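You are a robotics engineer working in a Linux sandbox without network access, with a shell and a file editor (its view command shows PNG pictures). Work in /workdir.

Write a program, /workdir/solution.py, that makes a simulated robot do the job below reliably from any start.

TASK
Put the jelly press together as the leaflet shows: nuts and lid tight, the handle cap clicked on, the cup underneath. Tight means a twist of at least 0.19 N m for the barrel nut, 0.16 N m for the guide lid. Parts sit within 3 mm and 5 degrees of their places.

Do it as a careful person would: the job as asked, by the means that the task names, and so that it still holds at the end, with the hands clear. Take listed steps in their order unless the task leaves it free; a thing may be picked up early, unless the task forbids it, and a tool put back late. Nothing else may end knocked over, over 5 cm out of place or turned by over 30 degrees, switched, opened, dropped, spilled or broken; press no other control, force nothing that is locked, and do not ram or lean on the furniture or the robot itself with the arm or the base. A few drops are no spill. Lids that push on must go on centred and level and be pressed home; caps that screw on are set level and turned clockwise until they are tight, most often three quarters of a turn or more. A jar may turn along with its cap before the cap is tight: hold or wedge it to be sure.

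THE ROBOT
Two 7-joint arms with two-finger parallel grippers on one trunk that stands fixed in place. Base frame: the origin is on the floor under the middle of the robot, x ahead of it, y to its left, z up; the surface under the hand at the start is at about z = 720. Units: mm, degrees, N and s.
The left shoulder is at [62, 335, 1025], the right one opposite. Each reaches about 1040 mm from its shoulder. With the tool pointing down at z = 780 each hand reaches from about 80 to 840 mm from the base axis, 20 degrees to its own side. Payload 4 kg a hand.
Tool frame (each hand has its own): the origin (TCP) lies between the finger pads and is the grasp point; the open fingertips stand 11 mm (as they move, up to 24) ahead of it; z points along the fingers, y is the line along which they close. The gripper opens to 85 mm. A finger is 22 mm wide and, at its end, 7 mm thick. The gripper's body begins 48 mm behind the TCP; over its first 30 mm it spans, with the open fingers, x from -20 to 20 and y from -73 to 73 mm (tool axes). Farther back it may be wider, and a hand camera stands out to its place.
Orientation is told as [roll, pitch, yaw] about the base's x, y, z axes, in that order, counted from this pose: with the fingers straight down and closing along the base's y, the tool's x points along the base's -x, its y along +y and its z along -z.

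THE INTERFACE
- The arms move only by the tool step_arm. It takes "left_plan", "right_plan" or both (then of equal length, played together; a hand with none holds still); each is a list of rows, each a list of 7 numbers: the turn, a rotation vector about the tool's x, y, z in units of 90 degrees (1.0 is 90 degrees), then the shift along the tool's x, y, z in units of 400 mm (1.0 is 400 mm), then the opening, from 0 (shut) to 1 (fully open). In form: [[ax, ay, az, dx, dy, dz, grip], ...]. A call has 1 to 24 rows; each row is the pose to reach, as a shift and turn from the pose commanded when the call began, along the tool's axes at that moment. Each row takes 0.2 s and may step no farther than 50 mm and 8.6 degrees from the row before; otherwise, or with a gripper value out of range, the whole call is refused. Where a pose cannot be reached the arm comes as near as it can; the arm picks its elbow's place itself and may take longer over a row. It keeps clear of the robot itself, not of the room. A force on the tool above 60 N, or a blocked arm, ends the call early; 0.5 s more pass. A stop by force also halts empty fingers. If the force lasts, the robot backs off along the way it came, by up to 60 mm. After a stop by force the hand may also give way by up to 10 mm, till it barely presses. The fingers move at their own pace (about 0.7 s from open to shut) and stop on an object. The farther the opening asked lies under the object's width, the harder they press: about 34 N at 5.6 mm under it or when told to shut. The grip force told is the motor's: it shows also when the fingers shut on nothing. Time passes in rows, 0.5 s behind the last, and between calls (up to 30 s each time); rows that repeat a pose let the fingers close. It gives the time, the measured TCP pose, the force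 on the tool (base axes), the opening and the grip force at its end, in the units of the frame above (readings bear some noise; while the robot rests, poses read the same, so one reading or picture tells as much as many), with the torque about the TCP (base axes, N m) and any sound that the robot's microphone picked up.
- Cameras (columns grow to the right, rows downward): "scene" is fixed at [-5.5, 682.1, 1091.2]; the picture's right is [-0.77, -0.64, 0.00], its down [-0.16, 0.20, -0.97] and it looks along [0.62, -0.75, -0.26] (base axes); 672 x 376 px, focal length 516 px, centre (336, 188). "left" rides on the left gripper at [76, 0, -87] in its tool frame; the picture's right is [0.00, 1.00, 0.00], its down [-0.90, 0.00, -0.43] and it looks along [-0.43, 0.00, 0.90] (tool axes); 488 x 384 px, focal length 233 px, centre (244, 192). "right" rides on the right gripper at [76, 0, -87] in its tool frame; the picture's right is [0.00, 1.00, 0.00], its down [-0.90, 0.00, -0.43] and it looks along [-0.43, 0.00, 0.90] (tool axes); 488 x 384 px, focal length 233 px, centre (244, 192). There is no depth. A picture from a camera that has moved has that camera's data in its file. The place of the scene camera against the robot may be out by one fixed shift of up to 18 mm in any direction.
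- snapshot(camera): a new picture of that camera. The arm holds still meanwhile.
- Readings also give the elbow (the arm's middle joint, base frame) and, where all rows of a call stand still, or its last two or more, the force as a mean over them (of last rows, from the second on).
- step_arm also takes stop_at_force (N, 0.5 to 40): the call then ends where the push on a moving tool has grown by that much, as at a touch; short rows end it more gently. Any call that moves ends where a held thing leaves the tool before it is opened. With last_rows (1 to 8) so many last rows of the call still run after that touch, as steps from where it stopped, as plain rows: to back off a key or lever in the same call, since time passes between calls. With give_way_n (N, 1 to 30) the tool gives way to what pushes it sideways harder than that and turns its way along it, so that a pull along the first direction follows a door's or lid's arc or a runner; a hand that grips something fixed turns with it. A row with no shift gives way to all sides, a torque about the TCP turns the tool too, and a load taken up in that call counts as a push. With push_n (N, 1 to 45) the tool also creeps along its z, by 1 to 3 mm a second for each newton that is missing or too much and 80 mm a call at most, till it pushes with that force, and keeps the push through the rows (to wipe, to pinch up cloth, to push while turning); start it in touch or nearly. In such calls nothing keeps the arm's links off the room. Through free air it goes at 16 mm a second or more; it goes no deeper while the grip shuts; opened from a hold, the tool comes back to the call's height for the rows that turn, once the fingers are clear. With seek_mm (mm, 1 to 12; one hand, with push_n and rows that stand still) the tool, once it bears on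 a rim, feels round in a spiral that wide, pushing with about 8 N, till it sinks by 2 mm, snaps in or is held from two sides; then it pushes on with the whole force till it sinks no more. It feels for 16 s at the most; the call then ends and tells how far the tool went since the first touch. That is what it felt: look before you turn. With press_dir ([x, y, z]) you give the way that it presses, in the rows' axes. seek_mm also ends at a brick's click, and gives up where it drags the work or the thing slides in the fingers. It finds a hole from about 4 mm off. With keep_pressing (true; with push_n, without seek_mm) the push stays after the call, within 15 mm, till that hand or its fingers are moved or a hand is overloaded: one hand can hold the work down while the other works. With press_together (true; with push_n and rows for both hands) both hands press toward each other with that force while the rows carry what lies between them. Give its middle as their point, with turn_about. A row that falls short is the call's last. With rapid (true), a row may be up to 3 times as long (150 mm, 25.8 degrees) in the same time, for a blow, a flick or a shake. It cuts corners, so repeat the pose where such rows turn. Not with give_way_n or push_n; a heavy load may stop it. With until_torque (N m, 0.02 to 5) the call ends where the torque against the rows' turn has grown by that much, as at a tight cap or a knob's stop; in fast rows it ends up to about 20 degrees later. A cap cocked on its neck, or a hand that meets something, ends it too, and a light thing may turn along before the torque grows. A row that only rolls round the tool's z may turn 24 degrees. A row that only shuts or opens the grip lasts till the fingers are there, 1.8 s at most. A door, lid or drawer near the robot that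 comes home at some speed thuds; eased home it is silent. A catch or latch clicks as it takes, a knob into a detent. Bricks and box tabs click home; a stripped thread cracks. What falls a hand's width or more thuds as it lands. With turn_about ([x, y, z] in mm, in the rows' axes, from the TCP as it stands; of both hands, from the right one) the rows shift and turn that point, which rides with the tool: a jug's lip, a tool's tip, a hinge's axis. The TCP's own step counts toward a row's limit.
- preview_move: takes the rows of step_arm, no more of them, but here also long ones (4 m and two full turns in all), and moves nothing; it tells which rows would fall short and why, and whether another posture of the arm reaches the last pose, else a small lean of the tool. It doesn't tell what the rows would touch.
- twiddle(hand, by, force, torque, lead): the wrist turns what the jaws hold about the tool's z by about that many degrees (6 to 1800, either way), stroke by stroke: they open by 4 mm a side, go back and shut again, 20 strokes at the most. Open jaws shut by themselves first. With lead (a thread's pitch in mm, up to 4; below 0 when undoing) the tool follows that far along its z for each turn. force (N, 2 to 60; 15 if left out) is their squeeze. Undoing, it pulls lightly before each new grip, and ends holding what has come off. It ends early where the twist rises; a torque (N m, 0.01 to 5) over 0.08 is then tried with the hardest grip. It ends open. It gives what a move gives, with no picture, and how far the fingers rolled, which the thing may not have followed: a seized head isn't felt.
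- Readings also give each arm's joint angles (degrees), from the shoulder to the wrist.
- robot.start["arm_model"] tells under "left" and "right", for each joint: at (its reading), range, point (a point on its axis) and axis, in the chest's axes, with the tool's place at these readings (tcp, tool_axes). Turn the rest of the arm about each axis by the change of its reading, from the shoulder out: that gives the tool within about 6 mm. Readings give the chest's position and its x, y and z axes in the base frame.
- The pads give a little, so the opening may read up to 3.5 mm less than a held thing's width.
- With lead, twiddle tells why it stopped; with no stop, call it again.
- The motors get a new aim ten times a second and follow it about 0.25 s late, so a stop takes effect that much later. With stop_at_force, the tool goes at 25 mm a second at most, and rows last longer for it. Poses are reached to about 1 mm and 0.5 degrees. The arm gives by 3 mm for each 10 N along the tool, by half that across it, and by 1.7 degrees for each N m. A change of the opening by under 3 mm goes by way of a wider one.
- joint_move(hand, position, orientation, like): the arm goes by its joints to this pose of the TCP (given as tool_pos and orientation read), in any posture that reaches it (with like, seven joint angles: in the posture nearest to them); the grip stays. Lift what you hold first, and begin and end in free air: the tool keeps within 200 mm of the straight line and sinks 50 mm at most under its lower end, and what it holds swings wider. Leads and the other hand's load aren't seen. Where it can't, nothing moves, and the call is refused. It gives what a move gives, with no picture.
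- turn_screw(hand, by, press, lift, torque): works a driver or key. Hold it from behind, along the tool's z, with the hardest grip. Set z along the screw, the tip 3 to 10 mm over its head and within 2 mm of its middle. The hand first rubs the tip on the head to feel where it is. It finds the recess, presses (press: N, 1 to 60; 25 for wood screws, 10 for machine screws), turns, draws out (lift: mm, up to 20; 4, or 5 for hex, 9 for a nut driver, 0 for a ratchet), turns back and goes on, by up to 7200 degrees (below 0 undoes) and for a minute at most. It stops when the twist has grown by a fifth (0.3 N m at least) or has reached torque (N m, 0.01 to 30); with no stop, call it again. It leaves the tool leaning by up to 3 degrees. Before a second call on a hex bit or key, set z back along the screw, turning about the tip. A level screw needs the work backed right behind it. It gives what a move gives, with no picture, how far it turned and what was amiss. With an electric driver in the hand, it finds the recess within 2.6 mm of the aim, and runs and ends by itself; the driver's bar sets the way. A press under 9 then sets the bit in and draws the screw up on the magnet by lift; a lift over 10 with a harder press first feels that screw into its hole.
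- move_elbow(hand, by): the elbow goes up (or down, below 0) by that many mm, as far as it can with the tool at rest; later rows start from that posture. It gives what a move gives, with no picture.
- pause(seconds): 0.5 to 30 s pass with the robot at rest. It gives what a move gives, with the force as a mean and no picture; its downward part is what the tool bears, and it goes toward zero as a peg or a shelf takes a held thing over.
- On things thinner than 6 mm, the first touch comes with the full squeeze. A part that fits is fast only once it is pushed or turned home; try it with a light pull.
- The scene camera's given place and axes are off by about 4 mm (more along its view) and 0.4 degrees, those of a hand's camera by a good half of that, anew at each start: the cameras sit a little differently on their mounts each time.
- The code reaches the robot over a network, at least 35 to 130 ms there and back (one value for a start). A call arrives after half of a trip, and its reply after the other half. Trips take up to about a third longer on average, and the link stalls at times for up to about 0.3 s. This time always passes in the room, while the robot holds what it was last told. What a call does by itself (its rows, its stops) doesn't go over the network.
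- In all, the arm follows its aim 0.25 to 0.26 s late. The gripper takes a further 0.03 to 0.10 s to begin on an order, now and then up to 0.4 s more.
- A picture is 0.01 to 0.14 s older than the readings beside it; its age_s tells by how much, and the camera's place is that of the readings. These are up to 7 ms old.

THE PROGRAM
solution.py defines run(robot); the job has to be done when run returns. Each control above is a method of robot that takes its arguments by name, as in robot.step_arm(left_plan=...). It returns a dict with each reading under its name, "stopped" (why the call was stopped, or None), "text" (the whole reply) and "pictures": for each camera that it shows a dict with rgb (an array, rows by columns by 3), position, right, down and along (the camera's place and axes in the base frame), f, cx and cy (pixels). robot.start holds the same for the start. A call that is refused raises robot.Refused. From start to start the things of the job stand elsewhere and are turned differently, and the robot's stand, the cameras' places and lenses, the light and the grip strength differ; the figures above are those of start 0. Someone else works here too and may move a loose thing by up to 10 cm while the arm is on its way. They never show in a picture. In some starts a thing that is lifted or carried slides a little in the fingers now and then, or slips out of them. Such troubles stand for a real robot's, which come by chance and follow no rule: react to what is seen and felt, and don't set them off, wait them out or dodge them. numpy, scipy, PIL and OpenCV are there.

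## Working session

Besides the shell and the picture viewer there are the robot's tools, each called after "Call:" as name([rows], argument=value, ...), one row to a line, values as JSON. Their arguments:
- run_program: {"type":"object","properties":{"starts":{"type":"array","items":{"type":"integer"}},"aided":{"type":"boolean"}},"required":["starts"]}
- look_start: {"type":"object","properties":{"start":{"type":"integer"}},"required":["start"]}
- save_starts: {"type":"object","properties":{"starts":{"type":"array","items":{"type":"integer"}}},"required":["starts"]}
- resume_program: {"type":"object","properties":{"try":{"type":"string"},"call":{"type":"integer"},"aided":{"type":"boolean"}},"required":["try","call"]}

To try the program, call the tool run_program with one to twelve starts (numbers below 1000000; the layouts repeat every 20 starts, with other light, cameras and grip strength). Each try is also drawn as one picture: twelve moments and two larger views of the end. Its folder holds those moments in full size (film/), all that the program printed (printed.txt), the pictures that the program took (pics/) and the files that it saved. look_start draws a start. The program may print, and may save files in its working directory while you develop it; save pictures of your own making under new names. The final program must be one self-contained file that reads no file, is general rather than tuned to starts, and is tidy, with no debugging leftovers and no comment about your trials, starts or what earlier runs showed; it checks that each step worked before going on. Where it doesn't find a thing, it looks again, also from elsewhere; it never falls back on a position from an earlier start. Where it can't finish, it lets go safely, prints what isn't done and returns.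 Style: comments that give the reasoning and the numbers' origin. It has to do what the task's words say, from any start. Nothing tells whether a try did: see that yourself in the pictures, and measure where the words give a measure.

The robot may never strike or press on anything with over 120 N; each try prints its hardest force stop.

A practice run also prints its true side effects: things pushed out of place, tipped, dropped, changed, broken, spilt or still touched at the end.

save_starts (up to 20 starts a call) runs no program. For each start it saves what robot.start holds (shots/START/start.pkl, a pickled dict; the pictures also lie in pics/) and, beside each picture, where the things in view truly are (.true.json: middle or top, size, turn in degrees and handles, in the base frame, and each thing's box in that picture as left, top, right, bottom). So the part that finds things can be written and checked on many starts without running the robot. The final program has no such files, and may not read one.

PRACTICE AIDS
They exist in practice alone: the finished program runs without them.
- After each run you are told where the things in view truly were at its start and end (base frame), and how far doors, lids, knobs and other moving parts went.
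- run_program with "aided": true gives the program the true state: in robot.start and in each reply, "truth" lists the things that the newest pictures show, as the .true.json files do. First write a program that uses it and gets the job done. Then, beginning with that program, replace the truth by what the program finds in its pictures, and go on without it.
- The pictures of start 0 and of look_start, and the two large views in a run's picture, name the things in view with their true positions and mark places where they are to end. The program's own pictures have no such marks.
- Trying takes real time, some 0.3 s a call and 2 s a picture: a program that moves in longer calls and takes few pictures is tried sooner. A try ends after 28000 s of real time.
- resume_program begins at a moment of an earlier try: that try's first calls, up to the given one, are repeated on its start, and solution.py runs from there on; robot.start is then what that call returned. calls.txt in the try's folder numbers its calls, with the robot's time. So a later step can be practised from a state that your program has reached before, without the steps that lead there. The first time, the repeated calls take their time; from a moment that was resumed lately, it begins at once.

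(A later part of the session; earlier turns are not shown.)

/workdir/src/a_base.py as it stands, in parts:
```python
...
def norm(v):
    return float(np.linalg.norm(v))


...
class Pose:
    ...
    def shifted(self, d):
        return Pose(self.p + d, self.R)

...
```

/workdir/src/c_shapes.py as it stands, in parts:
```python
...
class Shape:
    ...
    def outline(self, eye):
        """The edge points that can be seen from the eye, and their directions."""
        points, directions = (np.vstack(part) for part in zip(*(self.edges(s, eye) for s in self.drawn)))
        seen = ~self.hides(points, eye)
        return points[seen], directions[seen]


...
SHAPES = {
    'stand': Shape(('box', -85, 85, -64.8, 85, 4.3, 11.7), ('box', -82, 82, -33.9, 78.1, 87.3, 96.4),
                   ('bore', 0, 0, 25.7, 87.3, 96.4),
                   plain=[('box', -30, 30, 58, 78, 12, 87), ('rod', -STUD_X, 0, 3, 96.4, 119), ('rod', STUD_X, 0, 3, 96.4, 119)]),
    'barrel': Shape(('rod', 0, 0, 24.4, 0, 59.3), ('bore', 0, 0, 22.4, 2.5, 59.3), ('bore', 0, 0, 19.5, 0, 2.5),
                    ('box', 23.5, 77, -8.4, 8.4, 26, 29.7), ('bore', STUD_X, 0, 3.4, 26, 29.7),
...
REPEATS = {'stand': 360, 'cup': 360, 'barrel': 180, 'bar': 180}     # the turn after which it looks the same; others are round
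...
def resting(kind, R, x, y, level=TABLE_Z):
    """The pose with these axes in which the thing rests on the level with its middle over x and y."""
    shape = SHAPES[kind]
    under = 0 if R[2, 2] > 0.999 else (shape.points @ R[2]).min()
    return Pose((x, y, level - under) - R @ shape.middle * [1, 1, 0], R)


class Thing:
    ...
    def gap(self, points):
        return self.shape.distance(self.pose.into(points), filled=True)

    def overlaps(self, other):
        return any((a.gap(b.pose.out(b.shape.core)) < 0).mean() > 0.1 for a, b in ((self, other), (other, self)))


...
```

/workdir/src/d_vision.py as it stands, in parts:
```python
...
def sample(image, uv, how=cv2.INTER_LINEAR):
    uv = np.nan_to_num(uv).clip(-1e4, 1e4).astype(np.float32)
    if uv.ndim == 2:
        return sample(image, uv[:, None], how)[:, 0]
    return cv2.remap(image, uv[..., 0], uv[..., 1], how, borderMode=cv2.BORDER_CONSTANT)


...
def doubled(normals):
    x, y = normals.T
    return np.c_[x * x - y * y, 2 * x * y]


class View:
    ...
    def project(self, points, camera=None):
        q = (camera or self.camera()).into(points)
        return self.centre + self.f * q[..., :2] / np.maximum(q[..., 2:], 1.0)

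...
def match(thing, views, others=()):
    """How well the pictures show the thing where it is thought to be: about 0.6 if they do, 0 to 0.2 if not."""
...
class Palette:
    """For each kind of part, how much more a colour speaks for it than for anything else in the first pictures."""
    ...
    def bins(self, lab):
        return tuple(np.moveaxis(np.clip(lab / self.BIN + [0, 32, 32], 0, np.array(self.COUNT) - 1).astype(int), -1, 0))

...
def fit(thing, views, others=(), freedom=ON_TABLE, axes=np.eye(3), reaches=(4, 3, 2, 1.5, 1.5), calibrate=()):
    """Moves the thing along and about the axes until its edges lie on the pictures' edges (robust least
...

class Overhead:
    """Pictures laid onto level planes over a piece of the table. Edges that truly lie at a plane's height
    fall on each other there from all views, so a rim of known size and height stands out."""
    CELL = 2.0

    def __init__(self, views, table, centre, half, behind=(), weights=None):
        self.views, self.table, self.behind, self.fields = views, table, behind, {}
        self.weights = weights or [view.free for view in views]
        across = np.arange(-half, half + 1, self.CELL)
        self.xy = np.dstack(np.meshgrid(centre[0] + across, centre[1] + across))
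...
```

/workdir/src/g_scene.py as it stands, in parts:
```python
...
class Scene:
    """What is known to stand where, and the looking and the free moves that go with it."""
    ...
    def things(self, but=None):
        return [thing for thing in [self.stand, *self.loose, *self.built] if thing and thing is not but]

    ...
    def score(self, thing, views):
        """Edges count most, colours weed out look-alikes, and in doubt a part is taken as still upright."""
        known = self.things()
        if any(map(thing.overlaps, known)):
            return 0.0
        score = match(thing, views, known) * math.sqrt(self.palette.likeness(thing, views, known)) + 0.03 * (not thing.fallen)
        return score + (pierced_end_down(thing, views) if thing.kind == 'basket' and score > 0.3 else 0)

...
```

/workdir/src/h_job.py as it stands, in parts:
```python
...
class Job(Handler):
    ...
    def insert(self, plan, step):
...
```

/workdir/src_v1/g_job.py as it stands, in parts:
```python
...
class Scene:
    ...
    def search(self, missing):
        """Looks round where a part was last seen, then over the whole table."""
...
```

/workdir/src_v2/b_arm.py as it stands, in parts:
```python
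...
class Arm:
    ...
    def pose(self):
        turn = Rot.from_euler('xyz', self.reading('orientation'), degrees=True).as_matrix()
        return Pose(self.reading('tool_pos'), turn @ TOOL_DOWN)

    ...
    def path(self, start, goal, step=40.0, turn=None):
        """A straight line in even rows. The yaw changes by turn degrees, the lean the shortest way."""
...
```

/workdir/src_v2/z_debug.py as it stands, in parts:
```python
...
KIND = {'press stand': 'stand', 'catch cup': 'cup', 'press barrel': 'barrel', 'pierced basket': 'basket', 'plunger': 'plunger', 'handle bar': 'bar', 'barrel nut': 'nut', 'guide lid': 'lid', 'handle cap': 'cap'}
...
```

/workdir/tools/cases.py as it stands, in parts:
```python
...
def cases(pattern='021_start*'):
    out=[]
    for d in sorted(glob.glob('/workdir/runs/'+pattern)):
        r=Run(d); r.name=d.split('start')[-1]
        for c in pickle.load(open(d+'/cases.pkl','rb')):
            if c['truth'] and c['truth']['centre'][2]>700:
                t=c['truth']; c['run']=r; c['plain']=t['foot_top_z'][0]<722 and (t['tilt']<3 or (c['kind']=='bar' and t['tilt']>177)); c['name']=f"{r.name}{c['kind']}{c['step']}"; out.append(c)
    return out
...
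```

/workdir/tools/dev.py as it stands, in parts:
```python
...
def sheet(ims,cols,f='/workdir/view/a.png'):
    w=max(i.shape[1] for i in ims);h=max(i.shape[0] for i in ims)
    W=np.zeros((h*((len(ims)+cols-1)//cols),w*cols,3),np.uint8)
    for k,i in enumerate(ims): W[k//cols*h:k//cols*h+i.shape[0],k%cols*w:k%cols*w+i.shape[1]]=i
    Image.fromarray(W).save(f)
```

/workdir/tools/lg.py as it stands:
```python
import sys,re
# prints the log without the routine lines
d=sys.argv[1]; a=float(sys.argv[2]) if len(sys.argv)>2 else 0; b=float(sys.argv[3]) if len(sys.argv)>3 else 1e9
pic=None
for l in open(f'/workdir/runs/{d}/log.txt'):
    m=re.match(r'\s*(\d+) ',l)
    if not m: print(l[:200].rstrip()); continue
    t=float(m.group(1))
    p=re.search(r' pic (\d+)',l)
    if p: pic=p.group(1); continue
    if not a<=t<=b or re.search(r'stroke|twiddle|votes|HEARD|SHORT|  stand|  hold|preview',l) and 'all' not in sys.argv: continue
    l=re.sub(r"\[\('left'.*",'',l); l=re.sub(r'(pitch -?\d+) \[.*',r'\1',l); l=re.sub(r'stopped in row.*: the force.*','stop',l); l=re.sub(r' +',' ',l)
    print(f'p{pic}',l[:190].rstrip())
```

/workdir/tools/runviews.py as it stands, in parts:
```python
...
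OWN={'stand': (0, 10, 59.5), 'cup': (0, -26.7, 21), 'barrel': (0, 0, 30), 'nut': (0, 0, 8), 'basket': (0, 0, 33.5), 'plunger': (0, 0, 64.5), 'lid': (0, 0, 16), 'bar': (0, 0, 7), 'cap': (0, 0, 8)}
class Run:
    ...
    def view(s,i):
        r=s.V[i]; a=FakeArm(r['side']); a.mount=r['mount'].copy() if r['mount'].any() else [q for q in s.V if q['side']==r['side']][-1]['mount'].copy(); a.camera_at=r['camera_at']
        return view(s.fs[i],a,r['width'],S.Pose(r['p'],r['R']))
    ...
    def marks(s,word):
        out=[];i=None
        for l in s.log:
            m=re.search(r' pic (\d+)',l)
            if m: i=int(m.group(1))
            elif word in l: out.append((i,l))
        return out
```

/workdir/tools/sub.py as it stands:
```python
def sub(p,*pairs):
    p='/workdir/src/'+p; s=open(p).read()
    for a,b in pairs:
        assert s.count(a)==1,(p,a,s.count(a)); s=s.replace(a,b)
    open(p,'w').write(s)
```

```bash
cd /workdir && grep -H -E "left the (tool|fingers)" runs/01[6-9]_*/log.txt runs/02[02]_*/log.txt | grep TROUBLE | sed 's/runs\///; s/\/log.txt//; s/; the commanded pose is now the measured one//' | cut -c1-260; for s in 5 13 9 11; do echo == $s; python3 tools/lg.py 022_start$s | grep -A9 -E "DROP" | cut -c1-170| head -28; done 2>/dev/null
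```

```text
016_start9:  115 TROUBLE carrying the barrel: stopped in row 4 (left hand): the held thing left the tool [('left', array([475.1, 289.8, 843. ]), 0.2), ('right', array([ 330.9, -419.3, 1081.4]), 85.1)]
018_start24:  499 TROUBLE carrying the basket: stopped in row 7 (right hand): the held thing left the tool [('left', array([ 439.4,  480.5, 1079.8]), 84.9), ('right', array([342.4, 129.9, 872.3]), 0.0)]
018_start28:  776 TROUBLE carrying the bar: stopped in row 15 (left hand): the held thing left the tool [('left', array([394.3,  54.4, 971.4]), 0.1), ('right', array([ 441.4, -480.3, 1079.7]), 85.1)]
018_start30:  671 TROUBLE carrying the bar: stopped in row 13 (right hand): the held thing left the tool [('left', array([ 438.9,  480. , 1079.2]), 85.2), ('right', array([491.4, -32.8, 961.6]), 0.0)]
018_start34:  143 TROUBLE carrying the barrel: stopped in row 8 (left hand): the held thing left the tool [('left', array([477.6,  40.3, 918.5]), 0.1), ('right', array([ 440.3, -480.4, 1079.5]), 85.5)]
018_start37:  498 TROUBLE carrying the basket: stopped in row 2 (left hand): the held thing left the tool [('left', array([387.4, 216.5, 833.3]), 0.0), ('right', array([ 440. , -481.6, 1080.6]), 85.4)]
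020_start0:  499 TROUBLE carrying the basket: stopped in row 13 (left hand): the held thing left the tool [('left', array([470. ,  91.2, 942.3]), 0.0), ('right', array([ 439.9, -479.8, 1079.8]), 85.1)]
020_start0:  629 TROUBLE the plunger has left the fingers [('left', array([489.9,  68.8, 977.9]), 6.9), ('right', array([ 439.6, -479.9, 1081.6]), 85.1)]
020_start13:  660 TROUBLE carrying the bar: stopped in row 2 (left hand): the held thing left the tool [('left', array([424.2,  69.8, 770.3]), 0.0), ('right', array([ 442.3, -480.7, 1081.3]), 84.8)]
020_start28:  131 TROUBLE carrying the barrel: stopped in row 11 (left hand): the held thing left the tool [('left', array([461.4, 107.8, 915.2]), 0.0), ('right', array([ 438.6, -481. , 1080.7]), 85.2)]
022_start12:  492 TROUBLE carrying the basket: stopped in row 9 (left hand): the held thing left the tool [('left', array([574.3, 134.9, 943.3]), 0.0), ('right', array([ 439.2, -479.4, 1080.3]), 85.3)]
== 5
p13  145 DROP barrel 3 of 11 from [-16. -94. 89.]
p13  145 TROUBLE dropped
p16  163 seated barrel 0.1 like 0.2 [-0. 0.2 72.1] 0.2 err[ 2.8 -89.9 70.1] yaw14.9 tilt72
p16  163 found barrel 0.32 [552. 183. 742.] axis [-0.34 -0.9 0.28] err[ 0.1 -0.2 -1.5] yaw41.7 tilt72 next [(0.26, [0.4, 0.9, -0.2])]
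p24  280 stand [0.65, 0.36, 0.31, 0.32] [544.75098232 66.09978289 720. ] 178.72726376191403
p32  331 stand 0.68 err[ 0.4 -0.8 0.5] yaw-0.3 [array([-1.82, 1.2 , -2.87, 0.1 , 0.17, -0.01]), array([-1.25, -0.34, 2.73, -0.03, 0.17, 0.41])]
p32  331 seated barrel 0.11 like 0.12 [ 0.1 0.1 71.9] -0.0 err[ 2.6 -89.9 69.9] yaw14.6 tilt72
p32  331 found barrel 0.34 [552. 182. 743.] axis [-0.35 -0.89 0.3 ] err[-0.3 -0.8 -0.2] yaw40.6 tilt72 next [(0.19, [0.3, 0.9, 0.0])]
p36  383 TROUBLE the barrel cannot be found
p40  449 stand [0.66, 0.32, 0.35, 0.33] [544.72176267 66.39799355 720. ] 178.7711012550095
== 13
p13  126 DROP barrel 9 of 15 from [-56. 9. 137.]
p13  126 TROUBLE dropped
p16  141 seated barrel 0.06 like 0.14 [ 0.1 -0.2 72. ] 0.1 err[ -94.6 -200.1 64. ] yaw-85.8 tilt140
p20  205 stand [0.64, 0.34, 0.33, 0.22] [617.29366607 128.75714735 720. ] -87.89791124436609
p28  256 stand 0.66 err[-0.3 0.3 0.5] yaw0.1 [array([-0.62, 1.18, 1.26, 0.01, -0.07, -0.07]), array([-0.94, -0.8 , -1.13, -0.24, -0.02, -0.11])]
p28  256 seated barrel 0.07 like 0.07 [-0. -0. 71.9] -0.3 err[ -94.4 -200. 63.9] yaw-86.2 tilt140
p28  256 TROUBLE the barrel cannot be found
p32  320 stand [0.65, 0.35, 0.34, 0.22] [617.766877 129.19361672 720. ] -87.92570806749019
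p40  371 stand 0.67 err[-0.4 0.4 0.5] yaw0.1 [array([-0.16, 0.95, 1.3 , 0.01, -0.15, -0.04]), array([-0.57, -0.95, -1.42, -0.3 , -0.06, -0.18])]
p40  371 seated barrel 0.07 like 0.06 [-0.2 -0. 72. ] -0.2 err[ -94.4 -199.8 64. ] yaw-86.1 tilt140
== 9
p25  467 DROP basket 5 of 16 from [-129. -83. 88.]
p25  467 TROUBLE dropped
p28  483 seated basket 0.22 like 0.0 [-0.2 -0.1 74.4] 0.0 err[ 124.4 -124.4 74.9]
p28  483 found basket 1.01 [369. 257. 720.] axis [0. 0. 1.] err[-0.1 0.3 0.5] next [(0.56, [0.0, -0.0, -1.0])]
p32  509 found basket 0.99 [369. 257. 720.] axis [0. 0. 1.] err[-0.1 0.5 0.5] next [(0.6, [0.0, -0.0, -1.0])]
p32  509 basket left at [369. 257. 720.] yaw -150 to -169 pitch 0
p33  515 sees basket 0.73 [0.6 0.4 0. ] err[0.5 0.9 0.5]
p34  523 sees basket 0.77 [-0.5 -0.4 0. ] err[0. 0.5 0.5]
p34  525 grip 42.9 41.8 [-0.4 0. 74.2]
p35  538 lowered basket short -2.4 xy [ 0.4 -0.6] [-0.6 -0.8 -1.8]
--
p42  595 DROP lid 11 of 17 from [ 51. 13. 223.]
p42  595 TROUBLE dropped
p45  613 seated lid 0.14 like 0.01 [ 0. -0.1 127.8] 0.0 err[-20.6 69.4 28.8] tilt8
p45  613 found lid 0.3 [501. 43. 750.] axis [-0.19 0.97 0.13] err[-16.1 -4.1 -82.9] tilt8 next [(0.13, [-0.7, -0.7, 0.0])]
p53  689 stand [0.52, 0.3, 0.23, 0.24] [493.71137624 132.61628267 720. ] -79.15579506959568
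p61  738 stand 0.6 err[-0.7 -0.4 0.5] yaw-0.2 [array([ 0.78, 0.95, 0.85, -0.2 , -0.02, -0.03]), array([ 1.48, -0.58, -0.13, -0.08, -0.1 , -0.3 ])]
p61  738 seated lid 0.15 like 0.01 [ -0.3 -0.2 128. ] 0.0 err[-20.8 70. 29. ] tilt8
p61  738 TROUBLE the lid cannot be found
p65  801 stand [0.51, 0.3, 0.23, 0.23] [493.04637899 132.58241917 720. ] -79.20700996841963
p73  852 stand 0.6 err[-0.7 -0.5 0.5] yaw-0.2 [array([ 0.53, 0.88, 0.9 , -0.23, 0.01, -0.04]), array([ 1.22, -0.97, 0.14, -0.14, -0.06, -0.22])]
== 11
p33  605 DROP lid 2 of 20 from [-136. 94. 76.]
p33  605 TROUBLE dropped
p36  621 seated lid 0.0 like 0.0 [ 0. 0. 122.] 0.0 err[ -45.3 -142.2 122. ]
p36  621 found lid 0.79 [619. 242. 720.] axis [0. 0. 1.] err[-0.2 0.8 0. ] next [(0.48, [-0.0, -0.0, -1.0])]
p40  655 found lid 0.74 [619. 242. 720.] axis [0. 0. 1.] err[-0.1 0.9 0. ] next [(0.42, [0.0, -0.0, -1.0])]
p40  655 lid left at [619. 242. 720.] yaw -75 to -85 pitch -10
p41  666 sees lid 0.75 [ 0. -0.3 0. ] err[-0.1 0.5 0. ]
p42  674 sees lid 0.64 [ 0.4 -0.5 0. ] err[0.2 0.1 0. ]
p42  676 grip 56.6 35.2 [ 3.8 -0. 32.1]
p43  695 lowered lid short 0.3 xy [-0.1 0.1] [-0.4 0.3 0.5] stop
--
p46  776 DROP bar 15 of 17 from [ -0. -0. 223.]
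p46  776 TROUBLE dropped
p49  791 seated bar 0.07 like 0.03 [ -0.1 -0.2 183. ] 148.1 err[ 25.6 -33.1 84. ] yaw50.1 tilt12
p49  791 found bar 0.32 [550. 125. 826.] axis [-0.21 0.98 0. ] err[ 0.2 -0.6 0. ] yaw4.4 tilt12 next [(0.31, [0.2, -1.0, 0.0])]
p53  820 found bar 0.58 [549. 132. 819.] axis [-0.19 -0.03 0.98] err[-0.2 -0.3 -0.3] yaw-0.0 tilt12 next [(0.19, [-0.2, 1.0, 0.0])]
p53  820 TROUBLE no arm can bring the bar to its place
p53  820 TROUBLE no arm can bring the bar to its place
p57  881 stand [0.47, 0.29, 0.32, 0.21] [573.72809299 98.87614603 720. ] -90.09132259160603
p65  932 stand 0.64 err[0.1 0. 0.5] yaw-0.1 [array([ 1.58, 1.99, 5.32, -0.06, -0.02, 0.09]), array([ 1.5 , -0.57, -2.47, 0.1 , 0.06, -0.15])]
p65  932 TROUBLE no arm can bring the bar to its place
```

```bash
cd /workdir && cat tools/cases.py | head -30; cat > /tmp/w.py <<'EOF'
import sys; sys.path.insert(0,'/workdir/tools')
from runviews import *
ims=[]
for s,idx,name in ((5,(14,16,17,19),'press barrel'),(13,(14,15,16,26),'press barrel'),(9,(43,44,45,47),'guide lid'),(11,(47,50,51,52),'handle bar')):
    r=Run(f'022_start{s}'); T=[t for i in range(idx[0],idx[-1]+1) for t in r.V[i]['truth'] if t['name']==name][-1]
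    for i in idx:
        v=r.view(i); uv=v.project(np.array([T['centre']],float))[0]
        im=cv2.getRectSubPix((255*(v.rgb/255.)**.7).astype('u1'),(150,150),tuple(map(float,uv)))
        ims.append(np.ascontiguousarray(cv2.resize(im,None,fx=1.9,fy=1.9,interpolation=cv2.INTER_CUBIC)[::-1,::-1]))
sheet(ims,4)
EOF
python3 /tmp/w.py
```

```text
import sys; sys.path.insert(0,'/workdir/tools')
from runviews import *
def cases(pattern='021_start*'):
    out=[]
    for d in sorted(glob.glob('/workdir/runs/'+pattern)):
        r=Run(d); r.name=d.split('start')[-1]
        for c in pickle.load(open(d+'/cases.pkl','rb')):
            if c['truth'] and c['truth']['centre'][2]>700:
                t=c['truth']; c['run']=r; c['plain']=t['foot_top_z'][0]<722 and (t['tilt']<3 or (c['kind']=='bar' and t['tilt']>177)); c['name']=f"{r.name}{c['kind']}{c['step']}"; out.append(c)
    return out
def crop(v,c,half=55,size=210,ths=(),others=()):
    cam=v.camera(); uv=v.project(np.array(c,float)); r=v.f*half/cam.into(c)[2]; k=size/(2*r)
    im=cv2.warpAffine((255*(v.rgb/255.)**.7).astype('u1'),np.array([[k,0,size/2-k*uv[0]],[0,k,size/2-k*uv[1]]]),(size,size),flags=cv2.INTER_CUBIC)
    for t in ths:
        for p in (v.outline(t,others)[1]-uv)*k+size/2: cv2.circle(im,(int(round(p[0])),int(round(p[1]))),0 if size<250 else 1,(255,0,255),-1)
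    return np.ascontiguousarray(im[::-1,::-1])
```

View /workdir/view/a.png

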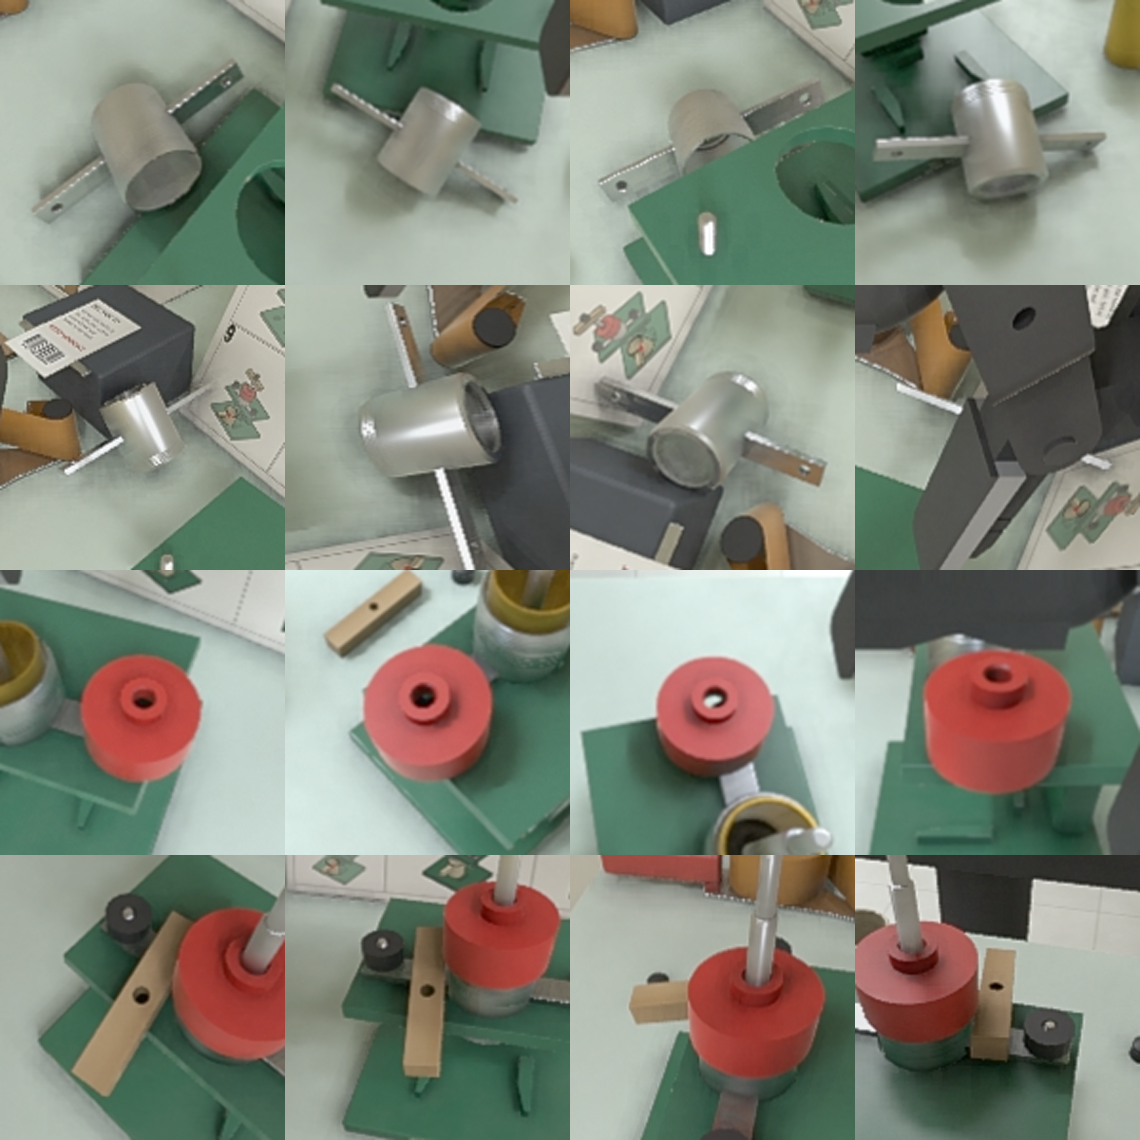

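```bash
cd /workdir && cat /tmp/e.py; grep -E "preview" runs/022_start4/log.txt | awk '$1>660 && $1<725' | cut -c1-170 | sed 's/^ *[0-9]* //' | sort | uniq -c | sort -rn | head -5; python3 - <<'EOF'
import sys; sys.path.insert(0,'/workdir/tools')
from cases import *
C=cases(); print(len(C), sum(c['plain'] for c in C)); print(C[0]['truth'])
EOF
```

```text
import sys; sys.path.insert(0,'/workdir/tools')
from cases import *
from multiprocessing import Pool
cv2.setNumThreads(1)
C=cases(); P={}
def scene(r,i,kind):
    if r.name not in P: P[r.name]=S.Palette([r.view(i) for i in range(12)],r.things(12))
    sc=S.Scene.__new__(S.Scene); k=r.things(i); sc.stand=k[0]; sc.loose=[]; sc.built=k[1:]; sc.palette=P[r.name]; sc.missing=lambda:[] if sc.loose else [kind]; return sc
def one(k):
    c=C[k]; r=c['run']; kind=c['kind']; t=c['truth']; t0=time.time(); i0,i1,i2=c['views']
    sc=scene(r,i0,kind); L=[]; S.note=lambda *a: L.append(a)
    sc.find_again([r.view(i) for i in range(i1,i2)],t['centre'],110)
    f=[l for l in L if l[0]=='found']
    if f: th=sc.loose[0]; print(c['name'],'tilt',t['tilt'],'got %.0f'%np.degrees(np.arccos(th.pose.R[2,2].clip(-1,1))),f[0][2],(th.pose.out(OWN[kind])-t['centre']).round(1),f[0][-1],'%.0fs'%(time.time()-t0),flush=True); return c['name'],(th.pose.p,th.pose.R)
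    print(c['name'],'NONE'); return c['name'],None
if __name__=='__main__':
    ks=[k for k,c in enumerate(C) if not c['plain'] or k%4==0]
    with Pool(2) as pool: pickle.dump(dict(pool.map(one,ks,1)),open('/tmp/poses.pkl','wb'))
    for n,i in (('020_start28',14),('018_start34',None)):
        r=Run(n); r.name=n
        if i is None: i=r.marks('left the tool')[0][0]+1
        sc=scene(r,i,'barrel'); S.note=print; sc.find_again([r.view(j) for j in range(i,i+3)],(510,200),200)
    r=Run('020_start0'); r.name='x'
    for kind,w in (('basket','left the tool'),('plunger','left the fingers')):
        i=r.marks(w)[0][0]+1; sc=scene(r,i,kind); sc.built=[t for t in sc.built if t.kind!='basket']; sc.find_again([r.view(j) for j in range(i,i+3)],(470,90),200); print([t for t in r.V[i]['truth'] if kind in t['name']])
      4 preview right hand would fall short: row 8 (row 8: the arm would meet the other arm; short by 28.0 mm and 26.0 degrees; another posture of
      4 preview right hand would fall short: row 8 (row 8: the arm would meet the other arm; short by 11.0 mm and 4.0 degrees; another posture of 
      4 preview right hand would fall short: row 7 (row 7: the arm would meet the other arm; short by 6.0 mm and 3.0 degrees; another posture of t
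      4 preview right hand would fall short: row 7 (row 7: the arm would meet the other arm; short by 15.0 mm and 8.0 degrees; another posture of 
      2 preview right hand would fall short: row 8 (row 8: the arm would meet the other arm; short by 7.0 mm and 12.0 degrees; another posture of 
61 29
{'name': 'press barrel', 'centre': [516.0, 190.0, 750.0], 'size': [154.0, 49.0, 60.0], 'yaw': -29.0, 'tilt': 0, 'foot_top_z': [720.0, 780.0]}
```

```bash
cd /workdir && cat >> tools/cases.py <<'EOF'
NAME={v:k for k,v in KIND.items()}
def injected(pattern):
    """cases from whole runs: the views after a drop"""
    out=[]
    for d in sorted(glob.glob('/workdir/runs/'+pattern)):
        r=Run(d); r.name=d.split('/')[-1].replace('_start','s')[1:]
        for i,l in r.marks('DROP')+r.marks('left the tool'):
            kind=re.search(r'(DROP|carrying the) (\w+)',l).group(2)
            T=[t for j in range(i+1,i+4) for t in r.V[j]['truth'] if t['name']==NAME[kind] and all(S.norm(o.middle-t['centre'])>10 for o in r.things(i+1) if o.kind==kind)]
            if T and T[-1]['centre'][2]>700:
                t=T[-1]; out.append(dict(kind=kind,run=r,truth=t,views=(i+1,i+4,i+8),name=r.name+kind,spot=None,plain=t['foot_top_z'][0]<722 and t['tilt']<3))
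    return out
EOF
cat > /tmp/h.py <<'EOF'
import sys; sys.path.insert(0,'/workdir/tools')
from cases import *
import itertools
from scipy.ndimage import gaussian_filter
C=cases()+injected('022_*')+injected('020_*'); P={}
def palette(r):
    if r.name not in P: P[r.name]=S.Palette([r.view(i) for i in range(12)],r.things(12))
    return P[r.name]
def shares(p,kind,view): return np.float32(p.share[kind][p.bins(view.lab)])
def places(p,kind,views,centre,half,known,count=3):
    across=np.arange(-half,half+1,5.); zs=720+np.arange(5,160,5.)
    pts=np.stack(np.meshgrid(centre[0]+across,centre[1]+across,zs),-1); flat=pts.reshape(len(across),-1,3)
    total=cnt=0
    for v in views:
        uv=v.project(flat); sh=cv2.blur(shares(p,kind,v),(3,3)); total=total+S.sample(sh*v.free,uv); cnt=cnt+S.sample(v.free,uv)
    H=(total/(cnt+0.7)).reshape(pts.shape[:3])**2
    sh=S.SHAPES[kind]
    for t in known:
        near=np.linalg.norm(pts-t.middle,axis=-1)<t.shape.radius+3; H[near]*=t.gap(pts[near])>2
    H=gaussian_filter(H,sh.core.std(0).mean()/5*0.7,mode='constant'); out=[]
    for _ in range(count):
        at=np.unravel_index(np.argmax(H),H.shape); out.append((pts[at],H[at])); H[np.linalg.norm(pts-pts[at],axis=-1)<35]=0
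    return out
if __name__=='__main__':
  for c in C:
    r=c['run']; i0,i1,i2=c['views']; t=c['truth']; t0=time.time()
    if c['plain'] and c['kind']!='barrel': continue
    o=[]
    for a,b in ((i0,i1),(i1,i2)):
        pl=places(palette(r),c['kind'],[r.view(i) for i in range(a,b)],np.array(t['centre'])+[31,-22,0],150,r.things(i0))
        k=int(np.argmin([S.norm(p-t['centre']) for p,_ in pl])); o.append('#%d %s %.2f/%.2f'%(k,(pl[k][0]-t['centre']).round(),pl[k][1],pl[1 if k==0 else 0][1]))
    print(c['name'],t['tilt'],*o)
EOF
python3 /tmp/h.py
```

```text
0barrel0 0 #0 [ 1.  3. 15.] 0.54/0.47 #0 [ 1. -2. 15.] 0.59/0.55
0basket3 90 #1 [-14.  13.   3.] 0.35/0.38 #0 [-9.  8.  3.] 0.50/0.42
1basket3 90 #1 [-4. 18.  8.] 0.39/0.42 #0 [16. -2.  3.] 0.53/0.46
1plunger4 0 #0 [  1.   3. -46.] 0.34/0.21 #0 [  1.  -2. -46.] 0.38/0.25
1bar6 153 #0 [16. 18.  9.] 0.33/0.32 #0 [16. 18.  4.] 0.48/0.46
1cap7 0 #2 [-14. -47.  58.] 0.57/0.60 #2 [-4.  3. -2.] 0.61/0.64
12bar6 169 #1 [16. -2.  9.] 0.22/0.25 #0 [21.  3.  9.] 0.51/0.50
12cap7 180 #0 [ 1. -2.  2.] 0.61/0.58 #0 [ 1. -2.  2.] 0.67/0.65
14barrel0 0 #0 [-4. -2. 20.] 0.51/0.50 #0 [ 1. -2. 20.] 0.57/0.56
14nut1 180 #0 [-79.  83.  88.] 0.46/0.43 #0 [-104.   93.   88.] 0.52/0.44
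14nut2 0 #0 [-4. -2.  5.] 0.59/0.38 #0 [-4. -2.  5.] 0.65/0.40
14lid5 0 #1 [-9.  8.  2.] 0.58/0.60 #1 [6. 8. 2.] 0.65/0.65
14bar6 0 #1 [  6. -17.   6.] 0.45/0.45 #0 [-4. 13.  6.] 0.42/0.38
14cap7 0 #1 [101. 123. -17.] 0.31/0.44 #0 [ 91. 128.  53.] 0.46/0.25
14cup8 91 #2 [  1. -22.  -6.] 0.37/0.54 #0 [21. -7.  9.] 0.62/0.52
18plunger4 0 #2 [136.  83.  52.] 0.24/0.26 #0 [-79. -82. -58.] 0.25/0.23
18lid5 167 #2 [11. 13.  2.] 0.24/0.44 #0 [11. -7.  7.] 0.64/0.60
18cap7 0 #0 [1. 3. 0.] 0.60/0.58 #0 [1. 3. 0.] 0.65/0.62
19cup8 90 #2 [-9.  3. -6.] 0.38/0.57 #2 [-9.  3. -6.] 0.40/0.63
2basket3 0 #1 [-9.  3. -7.] 0.46/0.55 #1 [-4.  3. -7.] 0.52/0.61
2plunger4 98 #0 [-29.  33.   8.] 0.27/0.24 #0 [-29.  23.   8.] 0.30/0.25
3barrel0 0 #0 [ 1.  3. 10.] 0.52/0.42 #0 [ 1.  3. 10.] 0.58/0.46
3nut1 0 #0 [ 1. -2.  5.] 0.61/0.34 #0 [1. 3. 0.] 0.67/0.27
3basket3 90 #0 [6. 3. 4.] 0.50/0.42 #0 [ 1. 13.  4.] 0.55/0.39
3plunger4 109 #0 [  1. -12.  24.] 0.31/0.31 #2 [  6. -32.  19.] 0.31/0.35
3lid5 73 #0 [ 1. -2.  6.] 0.61/0.42 #0 [ 6. -2.  6.] 0.67/0.46
3cup8 0 #2 [-4.  8. 22.] 0.42/0.49 #2 [-4.  3. 22.] 0.47/0.64
4nut1 180 #0 [-19.  18.  17.] 0.58/0.42 #0 [-24.  18.  17.] 0.55/0.52
5basket3 90 #0 [ 6. 13.  3.] 0.52/0.45 #0 [11. -2.  3.] 0.53/0.40
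5plunger4 98 #1 [  96. -112.   78.] 0.32/0.33 #0 [41. 23. 13.] 0.39/0.36
5cap7 86 #0 [ 1. -2.  0.] 0.61/0.59 #0 [1. 3. 0.] 0.68/0.65
7plunger4 98 #2 [31.  3. 13.] 0.20/0.24 #0 [-24.  23.   8.] 0.38/0.26
7bar6 90 #0 [  1. -12.   6.] 0.39/0.37 #0 [  1. -12.   6.] 0.43/0.40
9bar6 90 #1 [  6. -17.   6.] 0.41/0.42 #0 [-4. 18.  6.] 0.46/0.45
9cap7 0 #2 [1. 3. 3.] 0.38/0.59 #1 [-4. -2. -2.] 0.64/0.65
22s11bar 12 #1 [6. 3. 9.] 0.25/0.40 #1 [6. 3. 4.] 0.16/0.43
22s12basket 90 #0 [ -4. -17.   4.] 0.48/0.46 #1 [-14.  -7.  -1.] 0.49/0.54
22s13barrel 140 #2 [-19.  53.  -3.] 0.43/0.44 #2 [-24. -12. -13.] 0.39/0.41
22s2plunger 101 #0 [ 6. 53. 17.] 0.29/0.24 #0 [ 6. 48. 12.] 0.27/0.27
22s28barrel 0 #0 [ 6. 18. -7.] 0.44/0.39 #1 [-14.  13.   8.] 0.40/0.47
22s3barrel 0 #0 [ 1.  3. 15.] 0.55/0.48 #2 [-14.  13.  -5.] 0.41/0.57
22s3lid 15 #0 [-4.  8.  2.] 0.61/0.54 #0 [11.  3. -3.] 0.65/0.55
22s4basket 91 #1 [-64.  43.  34.] 0.34/0.34 #2 [76. 88. 54.] 0.09/0.10
22s5barrel 72 #1 [  6. -22.  -2.] 0.42/0.43 #1 [  6.  13. -17.] 0.38/0.44
22s9lid 8 #1 [11.  3. 10.] 0.57/0.60 #0 [16.  8. -5.] 0.38/0.32
20s0basket 0 #0 [-9. -7. 13.] 0.43/0.35 #0 [ -4.  -2. -17.] 0.48/0.44
20s28barrel 90 #0 [ 21. -22.   0.] 0.41/0.37 #1 [ 16. -32.  10.] 0.43/0.45
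```

```bash
cd /workdir && cat > /tmp/ed.py <<'EOF'
import sys; sys.path.insert(0,'tools')
from sub import sub
sub('c_shapes.py',
('''        return any((a.gap(b.pose.out(b.shape.core)) < 0).mean() > 0.1 for a, b in ((self, other), (other, self)))
''','''        """Whether much of its bulk would lie inside the other thing. A hollow part may well cover a small one."""
        return (other.gap(self.pose.out(self.shape.core)) < 0).mean() > 0.15
'''))
sub('d_vision.py',
('''class Overhead:
''','''def any_way_up(kind, spot, level, views, weights, count):
    """The likeliest poses of a part that leans on something within 24 mm of a spot, with its lowest point on the
    level. Its outline is tried in turns about 20 degrees apart, against edges that are blurred to match."""
    shifts = np.array(list(itertools.product(range(-24, 25, 4), range(-24, 25, 4), (0, 4))))
    fields = [cv2.GaussianBlur(view.field * weight[..., None], (0, 0), 1.5) for view, weight in zip(views, weights)]
    moves = [view.project(spot + shifts) - view.project(spot) for view in views]
    found = []
    for R in Rot.random(900 if kind in REPEATS else 150, 0).as_matrix():
        thing, total, points = Thing(kind, resting(kind, R, *spot[:2], level)), np.zeros(len(shifts)), 10
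        for view, field, move in zip(views, fields, moves):
            _, uv, normals = view.outline(thing)
            if len(uv):
                total, points = total + (sample(field, uv + move[:, None]) * doubled(normals)).sum((1, 2)), points + len(uv)
        found.append((total.max() / points, Thing(kind, thing.pose.shifted(shifts[np.argmax(total)]))))
    return [thing for _, thing in sorted(found, key=lambda pair: -pair[0])[:count]]


class Overhead:
'''))
EOF
python3 /tmp/ed.py; cat > /tmp/h2.py <<'EOF'
import sys; sys.path.insert(0,'/workdir/tools')
from cases import *
import itertools
from multiprocessing import Pool
cv2.setNumThreads(1)
C=cases()+injected('022_*')+injected('020_*'); P={}
def scene(r,i,kind):
    if r.name not in P: P[r.name]=S.Palette([r.view(i) for i in range(12)],r.things(12))
    sc=S.Scene.__new__(S.Scene); k=r.things(i); sc.stand=k[0]; sc.loose=[]; sc.built=k[1:]; sc.palette=P[r.name]; sc.missing=lambda:[] if sc.loose else [kind]; return sc
def tilt(th): return round(float(np.degrees(np.arccos(th.pose.R[2,2].clip(-1,1)))))
def one(k):
    c=C[k]; r=c['run']; kind=c['kind']; t=c['truth']; t0=time.time(); i0,i1,i2=c['views']; S.note=lambda *a:0
    sc=scene(r,i0,kind); V=[r.view(i) for i in (range(i0,i1) if c['spot'] is None else range(i1,i2))]; known=sc.things()
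    level=max(l for l in (720,734,817) if l<=t['foot_top_z'][0]+8)
    G=S.any_way_up(kind,np.array(t['centre'])+[9,-13,0],level,V,[sc.palette.near(kind,v) for v in V],12); t1=time.time(); out=[]
    for j,g in enumerate(G):
        S.fit(g,V,known,(8,8,8,15,15,15),g.pose.R,(6,5,4,3,2,1.5,1.5)); out.append((round(sc.score(g,V),2),j,tilt(g),(g.pose.out(OWN[kind])-t['centre']).round().tolist()))
    out.sort(reverse=True); print(c['name'],t['tilt'],*out[:3],'%.0f+%.0fs'%(t1-t0,time.time()-t1),flush=True)
if __name__=='__main__':
    with Pool(2) as pool: pool.map(one,[k for k,c in enumerate(C) if c['truth']['tilt']>5 and (c['truth']['tilt'] not in (90,98,180) or c['kind']=='barrel')],1)
EOF
OMP_NUM_THREADS=1 OPENBLAS_NUM_THREADS=1 python3 /tmp/h2.py
```

```text
12bar6 169 (0.73, 11, 169, [-0.0, 0.0, -0.0]) (0.73, 10, 11, [-0.0, 0.0, -0.0]) (0.73, 9, 169, [-0.0, 0.0, -0.0]) 6+2s
1bar6 153 (0.61, 3, 154, [-0.0, -0.0, -2.0]) (0.47, 4, 84, [-2.0, 2.0, 0.0]) (0.46, 6, 96, [-2.0, 2.0, 1.0]) 6+2s
18lid5 167 (0.75, 10, 168, [-1.0, -0.0, 0.0]) (0.75, 8, 167, [-1.0, -0.0, 0.0]) (0.75, 7, 168, [-1.0, -0.0, 0.0]) 2+2s
3lid5 73 (0.27, 5, 101, [-9.0, -32.0, -80.0]) (0.27, 1, 101, [-9.0, -32.0, -81.0]) (0.27, 0, 101, [-9.0, -32.0, -81.0]) 2+2s
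5cap7 86 (0.72, 9, 14, [2.0, 0.0, -3.0]) (0.72, 5, 15, [2.0, 0.0, -3.0]) (0.72, 4, 13, [2.0, 0.0, -3.0]) 1+1s
22s11bar 12 (0.64, 1, 12, [-0.0, -0.0, -0.0]) (0.44, 2, 112, [-1.0, -1.0, 2.0]) (0.41, 10, 70, [-1.0, -1.0, 4.0]) 5+2s
22s3lid 15 (0.73, 11, 16, [0.0, 0.0, -0.0]) (0.73, 10, 16, [0.0, 0.0, -0.0]) (0.73, 7, 16, [0.0, 0.0, -0.0]) 2+2s
22s4basket 91 (0.0, 11, 122, [-13.0, 10.0, 14.0]) (0.0, 10, 16, [-5.0, 2.0, 19.0]) (0.0, 9, 154, [-12.0, -0.0, 16.0]) 1+0s
22s9lid 8 (0.76, 7, 8, [-0.0, 0.0, -0.0]) (0.76, 2, 8, [-0.0, 0.0, -0.0]) (0.75, 1, 8, [-0.0, 0.0, -0.0]) 2+2s
22s13barrel 140 (0.3, 4, 138, [0.0, 0.0, -1.0]) (0.27, 10, 40, [0.0, 1.0, -0.0]) (0.27, 1, 40, [1.0, 2.0, -0.0]) 22+2s
20s28barrel 90 (0.38, 5, 89, [-0.0, 0.0, -0.0]) (0.37, 8, 89, [-0.0, 0.0, -0.0]) (0.35, 1, 85, [0.0, 1.0, -1.0]) 22+3smultiprocessing.pool.RemoteTraceback: 
"""
Traceback (most recent call last):
  File "/tmp/h2.py", line 14, in one
    level=max(l for l in (720,734,817) if l<=t['foot_top_z'][0]+8)
ValueError: max() iterable argument is empty
"""

The above exception was the direct cause of the following exception:

Traceback (most recent call last):
  File "/tmp/h2.py", line 20, in <module>
    with Pool(2) as pool: pool.map(one,[k for k,c in enumerate(C) if c['truth']['tilt']>5 and (c['truth']['tilt'] not in (90,98,180) or c['kind']=='barrel')],1)
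                          ~~~~~~~~^^^^^^^^^^^^^^^^^^^^^^^^^^^^^^^^^^^^^^^^^^^^^^^^^^^^^^^^^^^^^^^^^^^^^^^^^^^^^^^^^^^^^^^^^^^^^^^^^^^^^^^^^^^^^^^^^^^^^^^^^^^^^^
ValueError: max() iterable argument is empty
```

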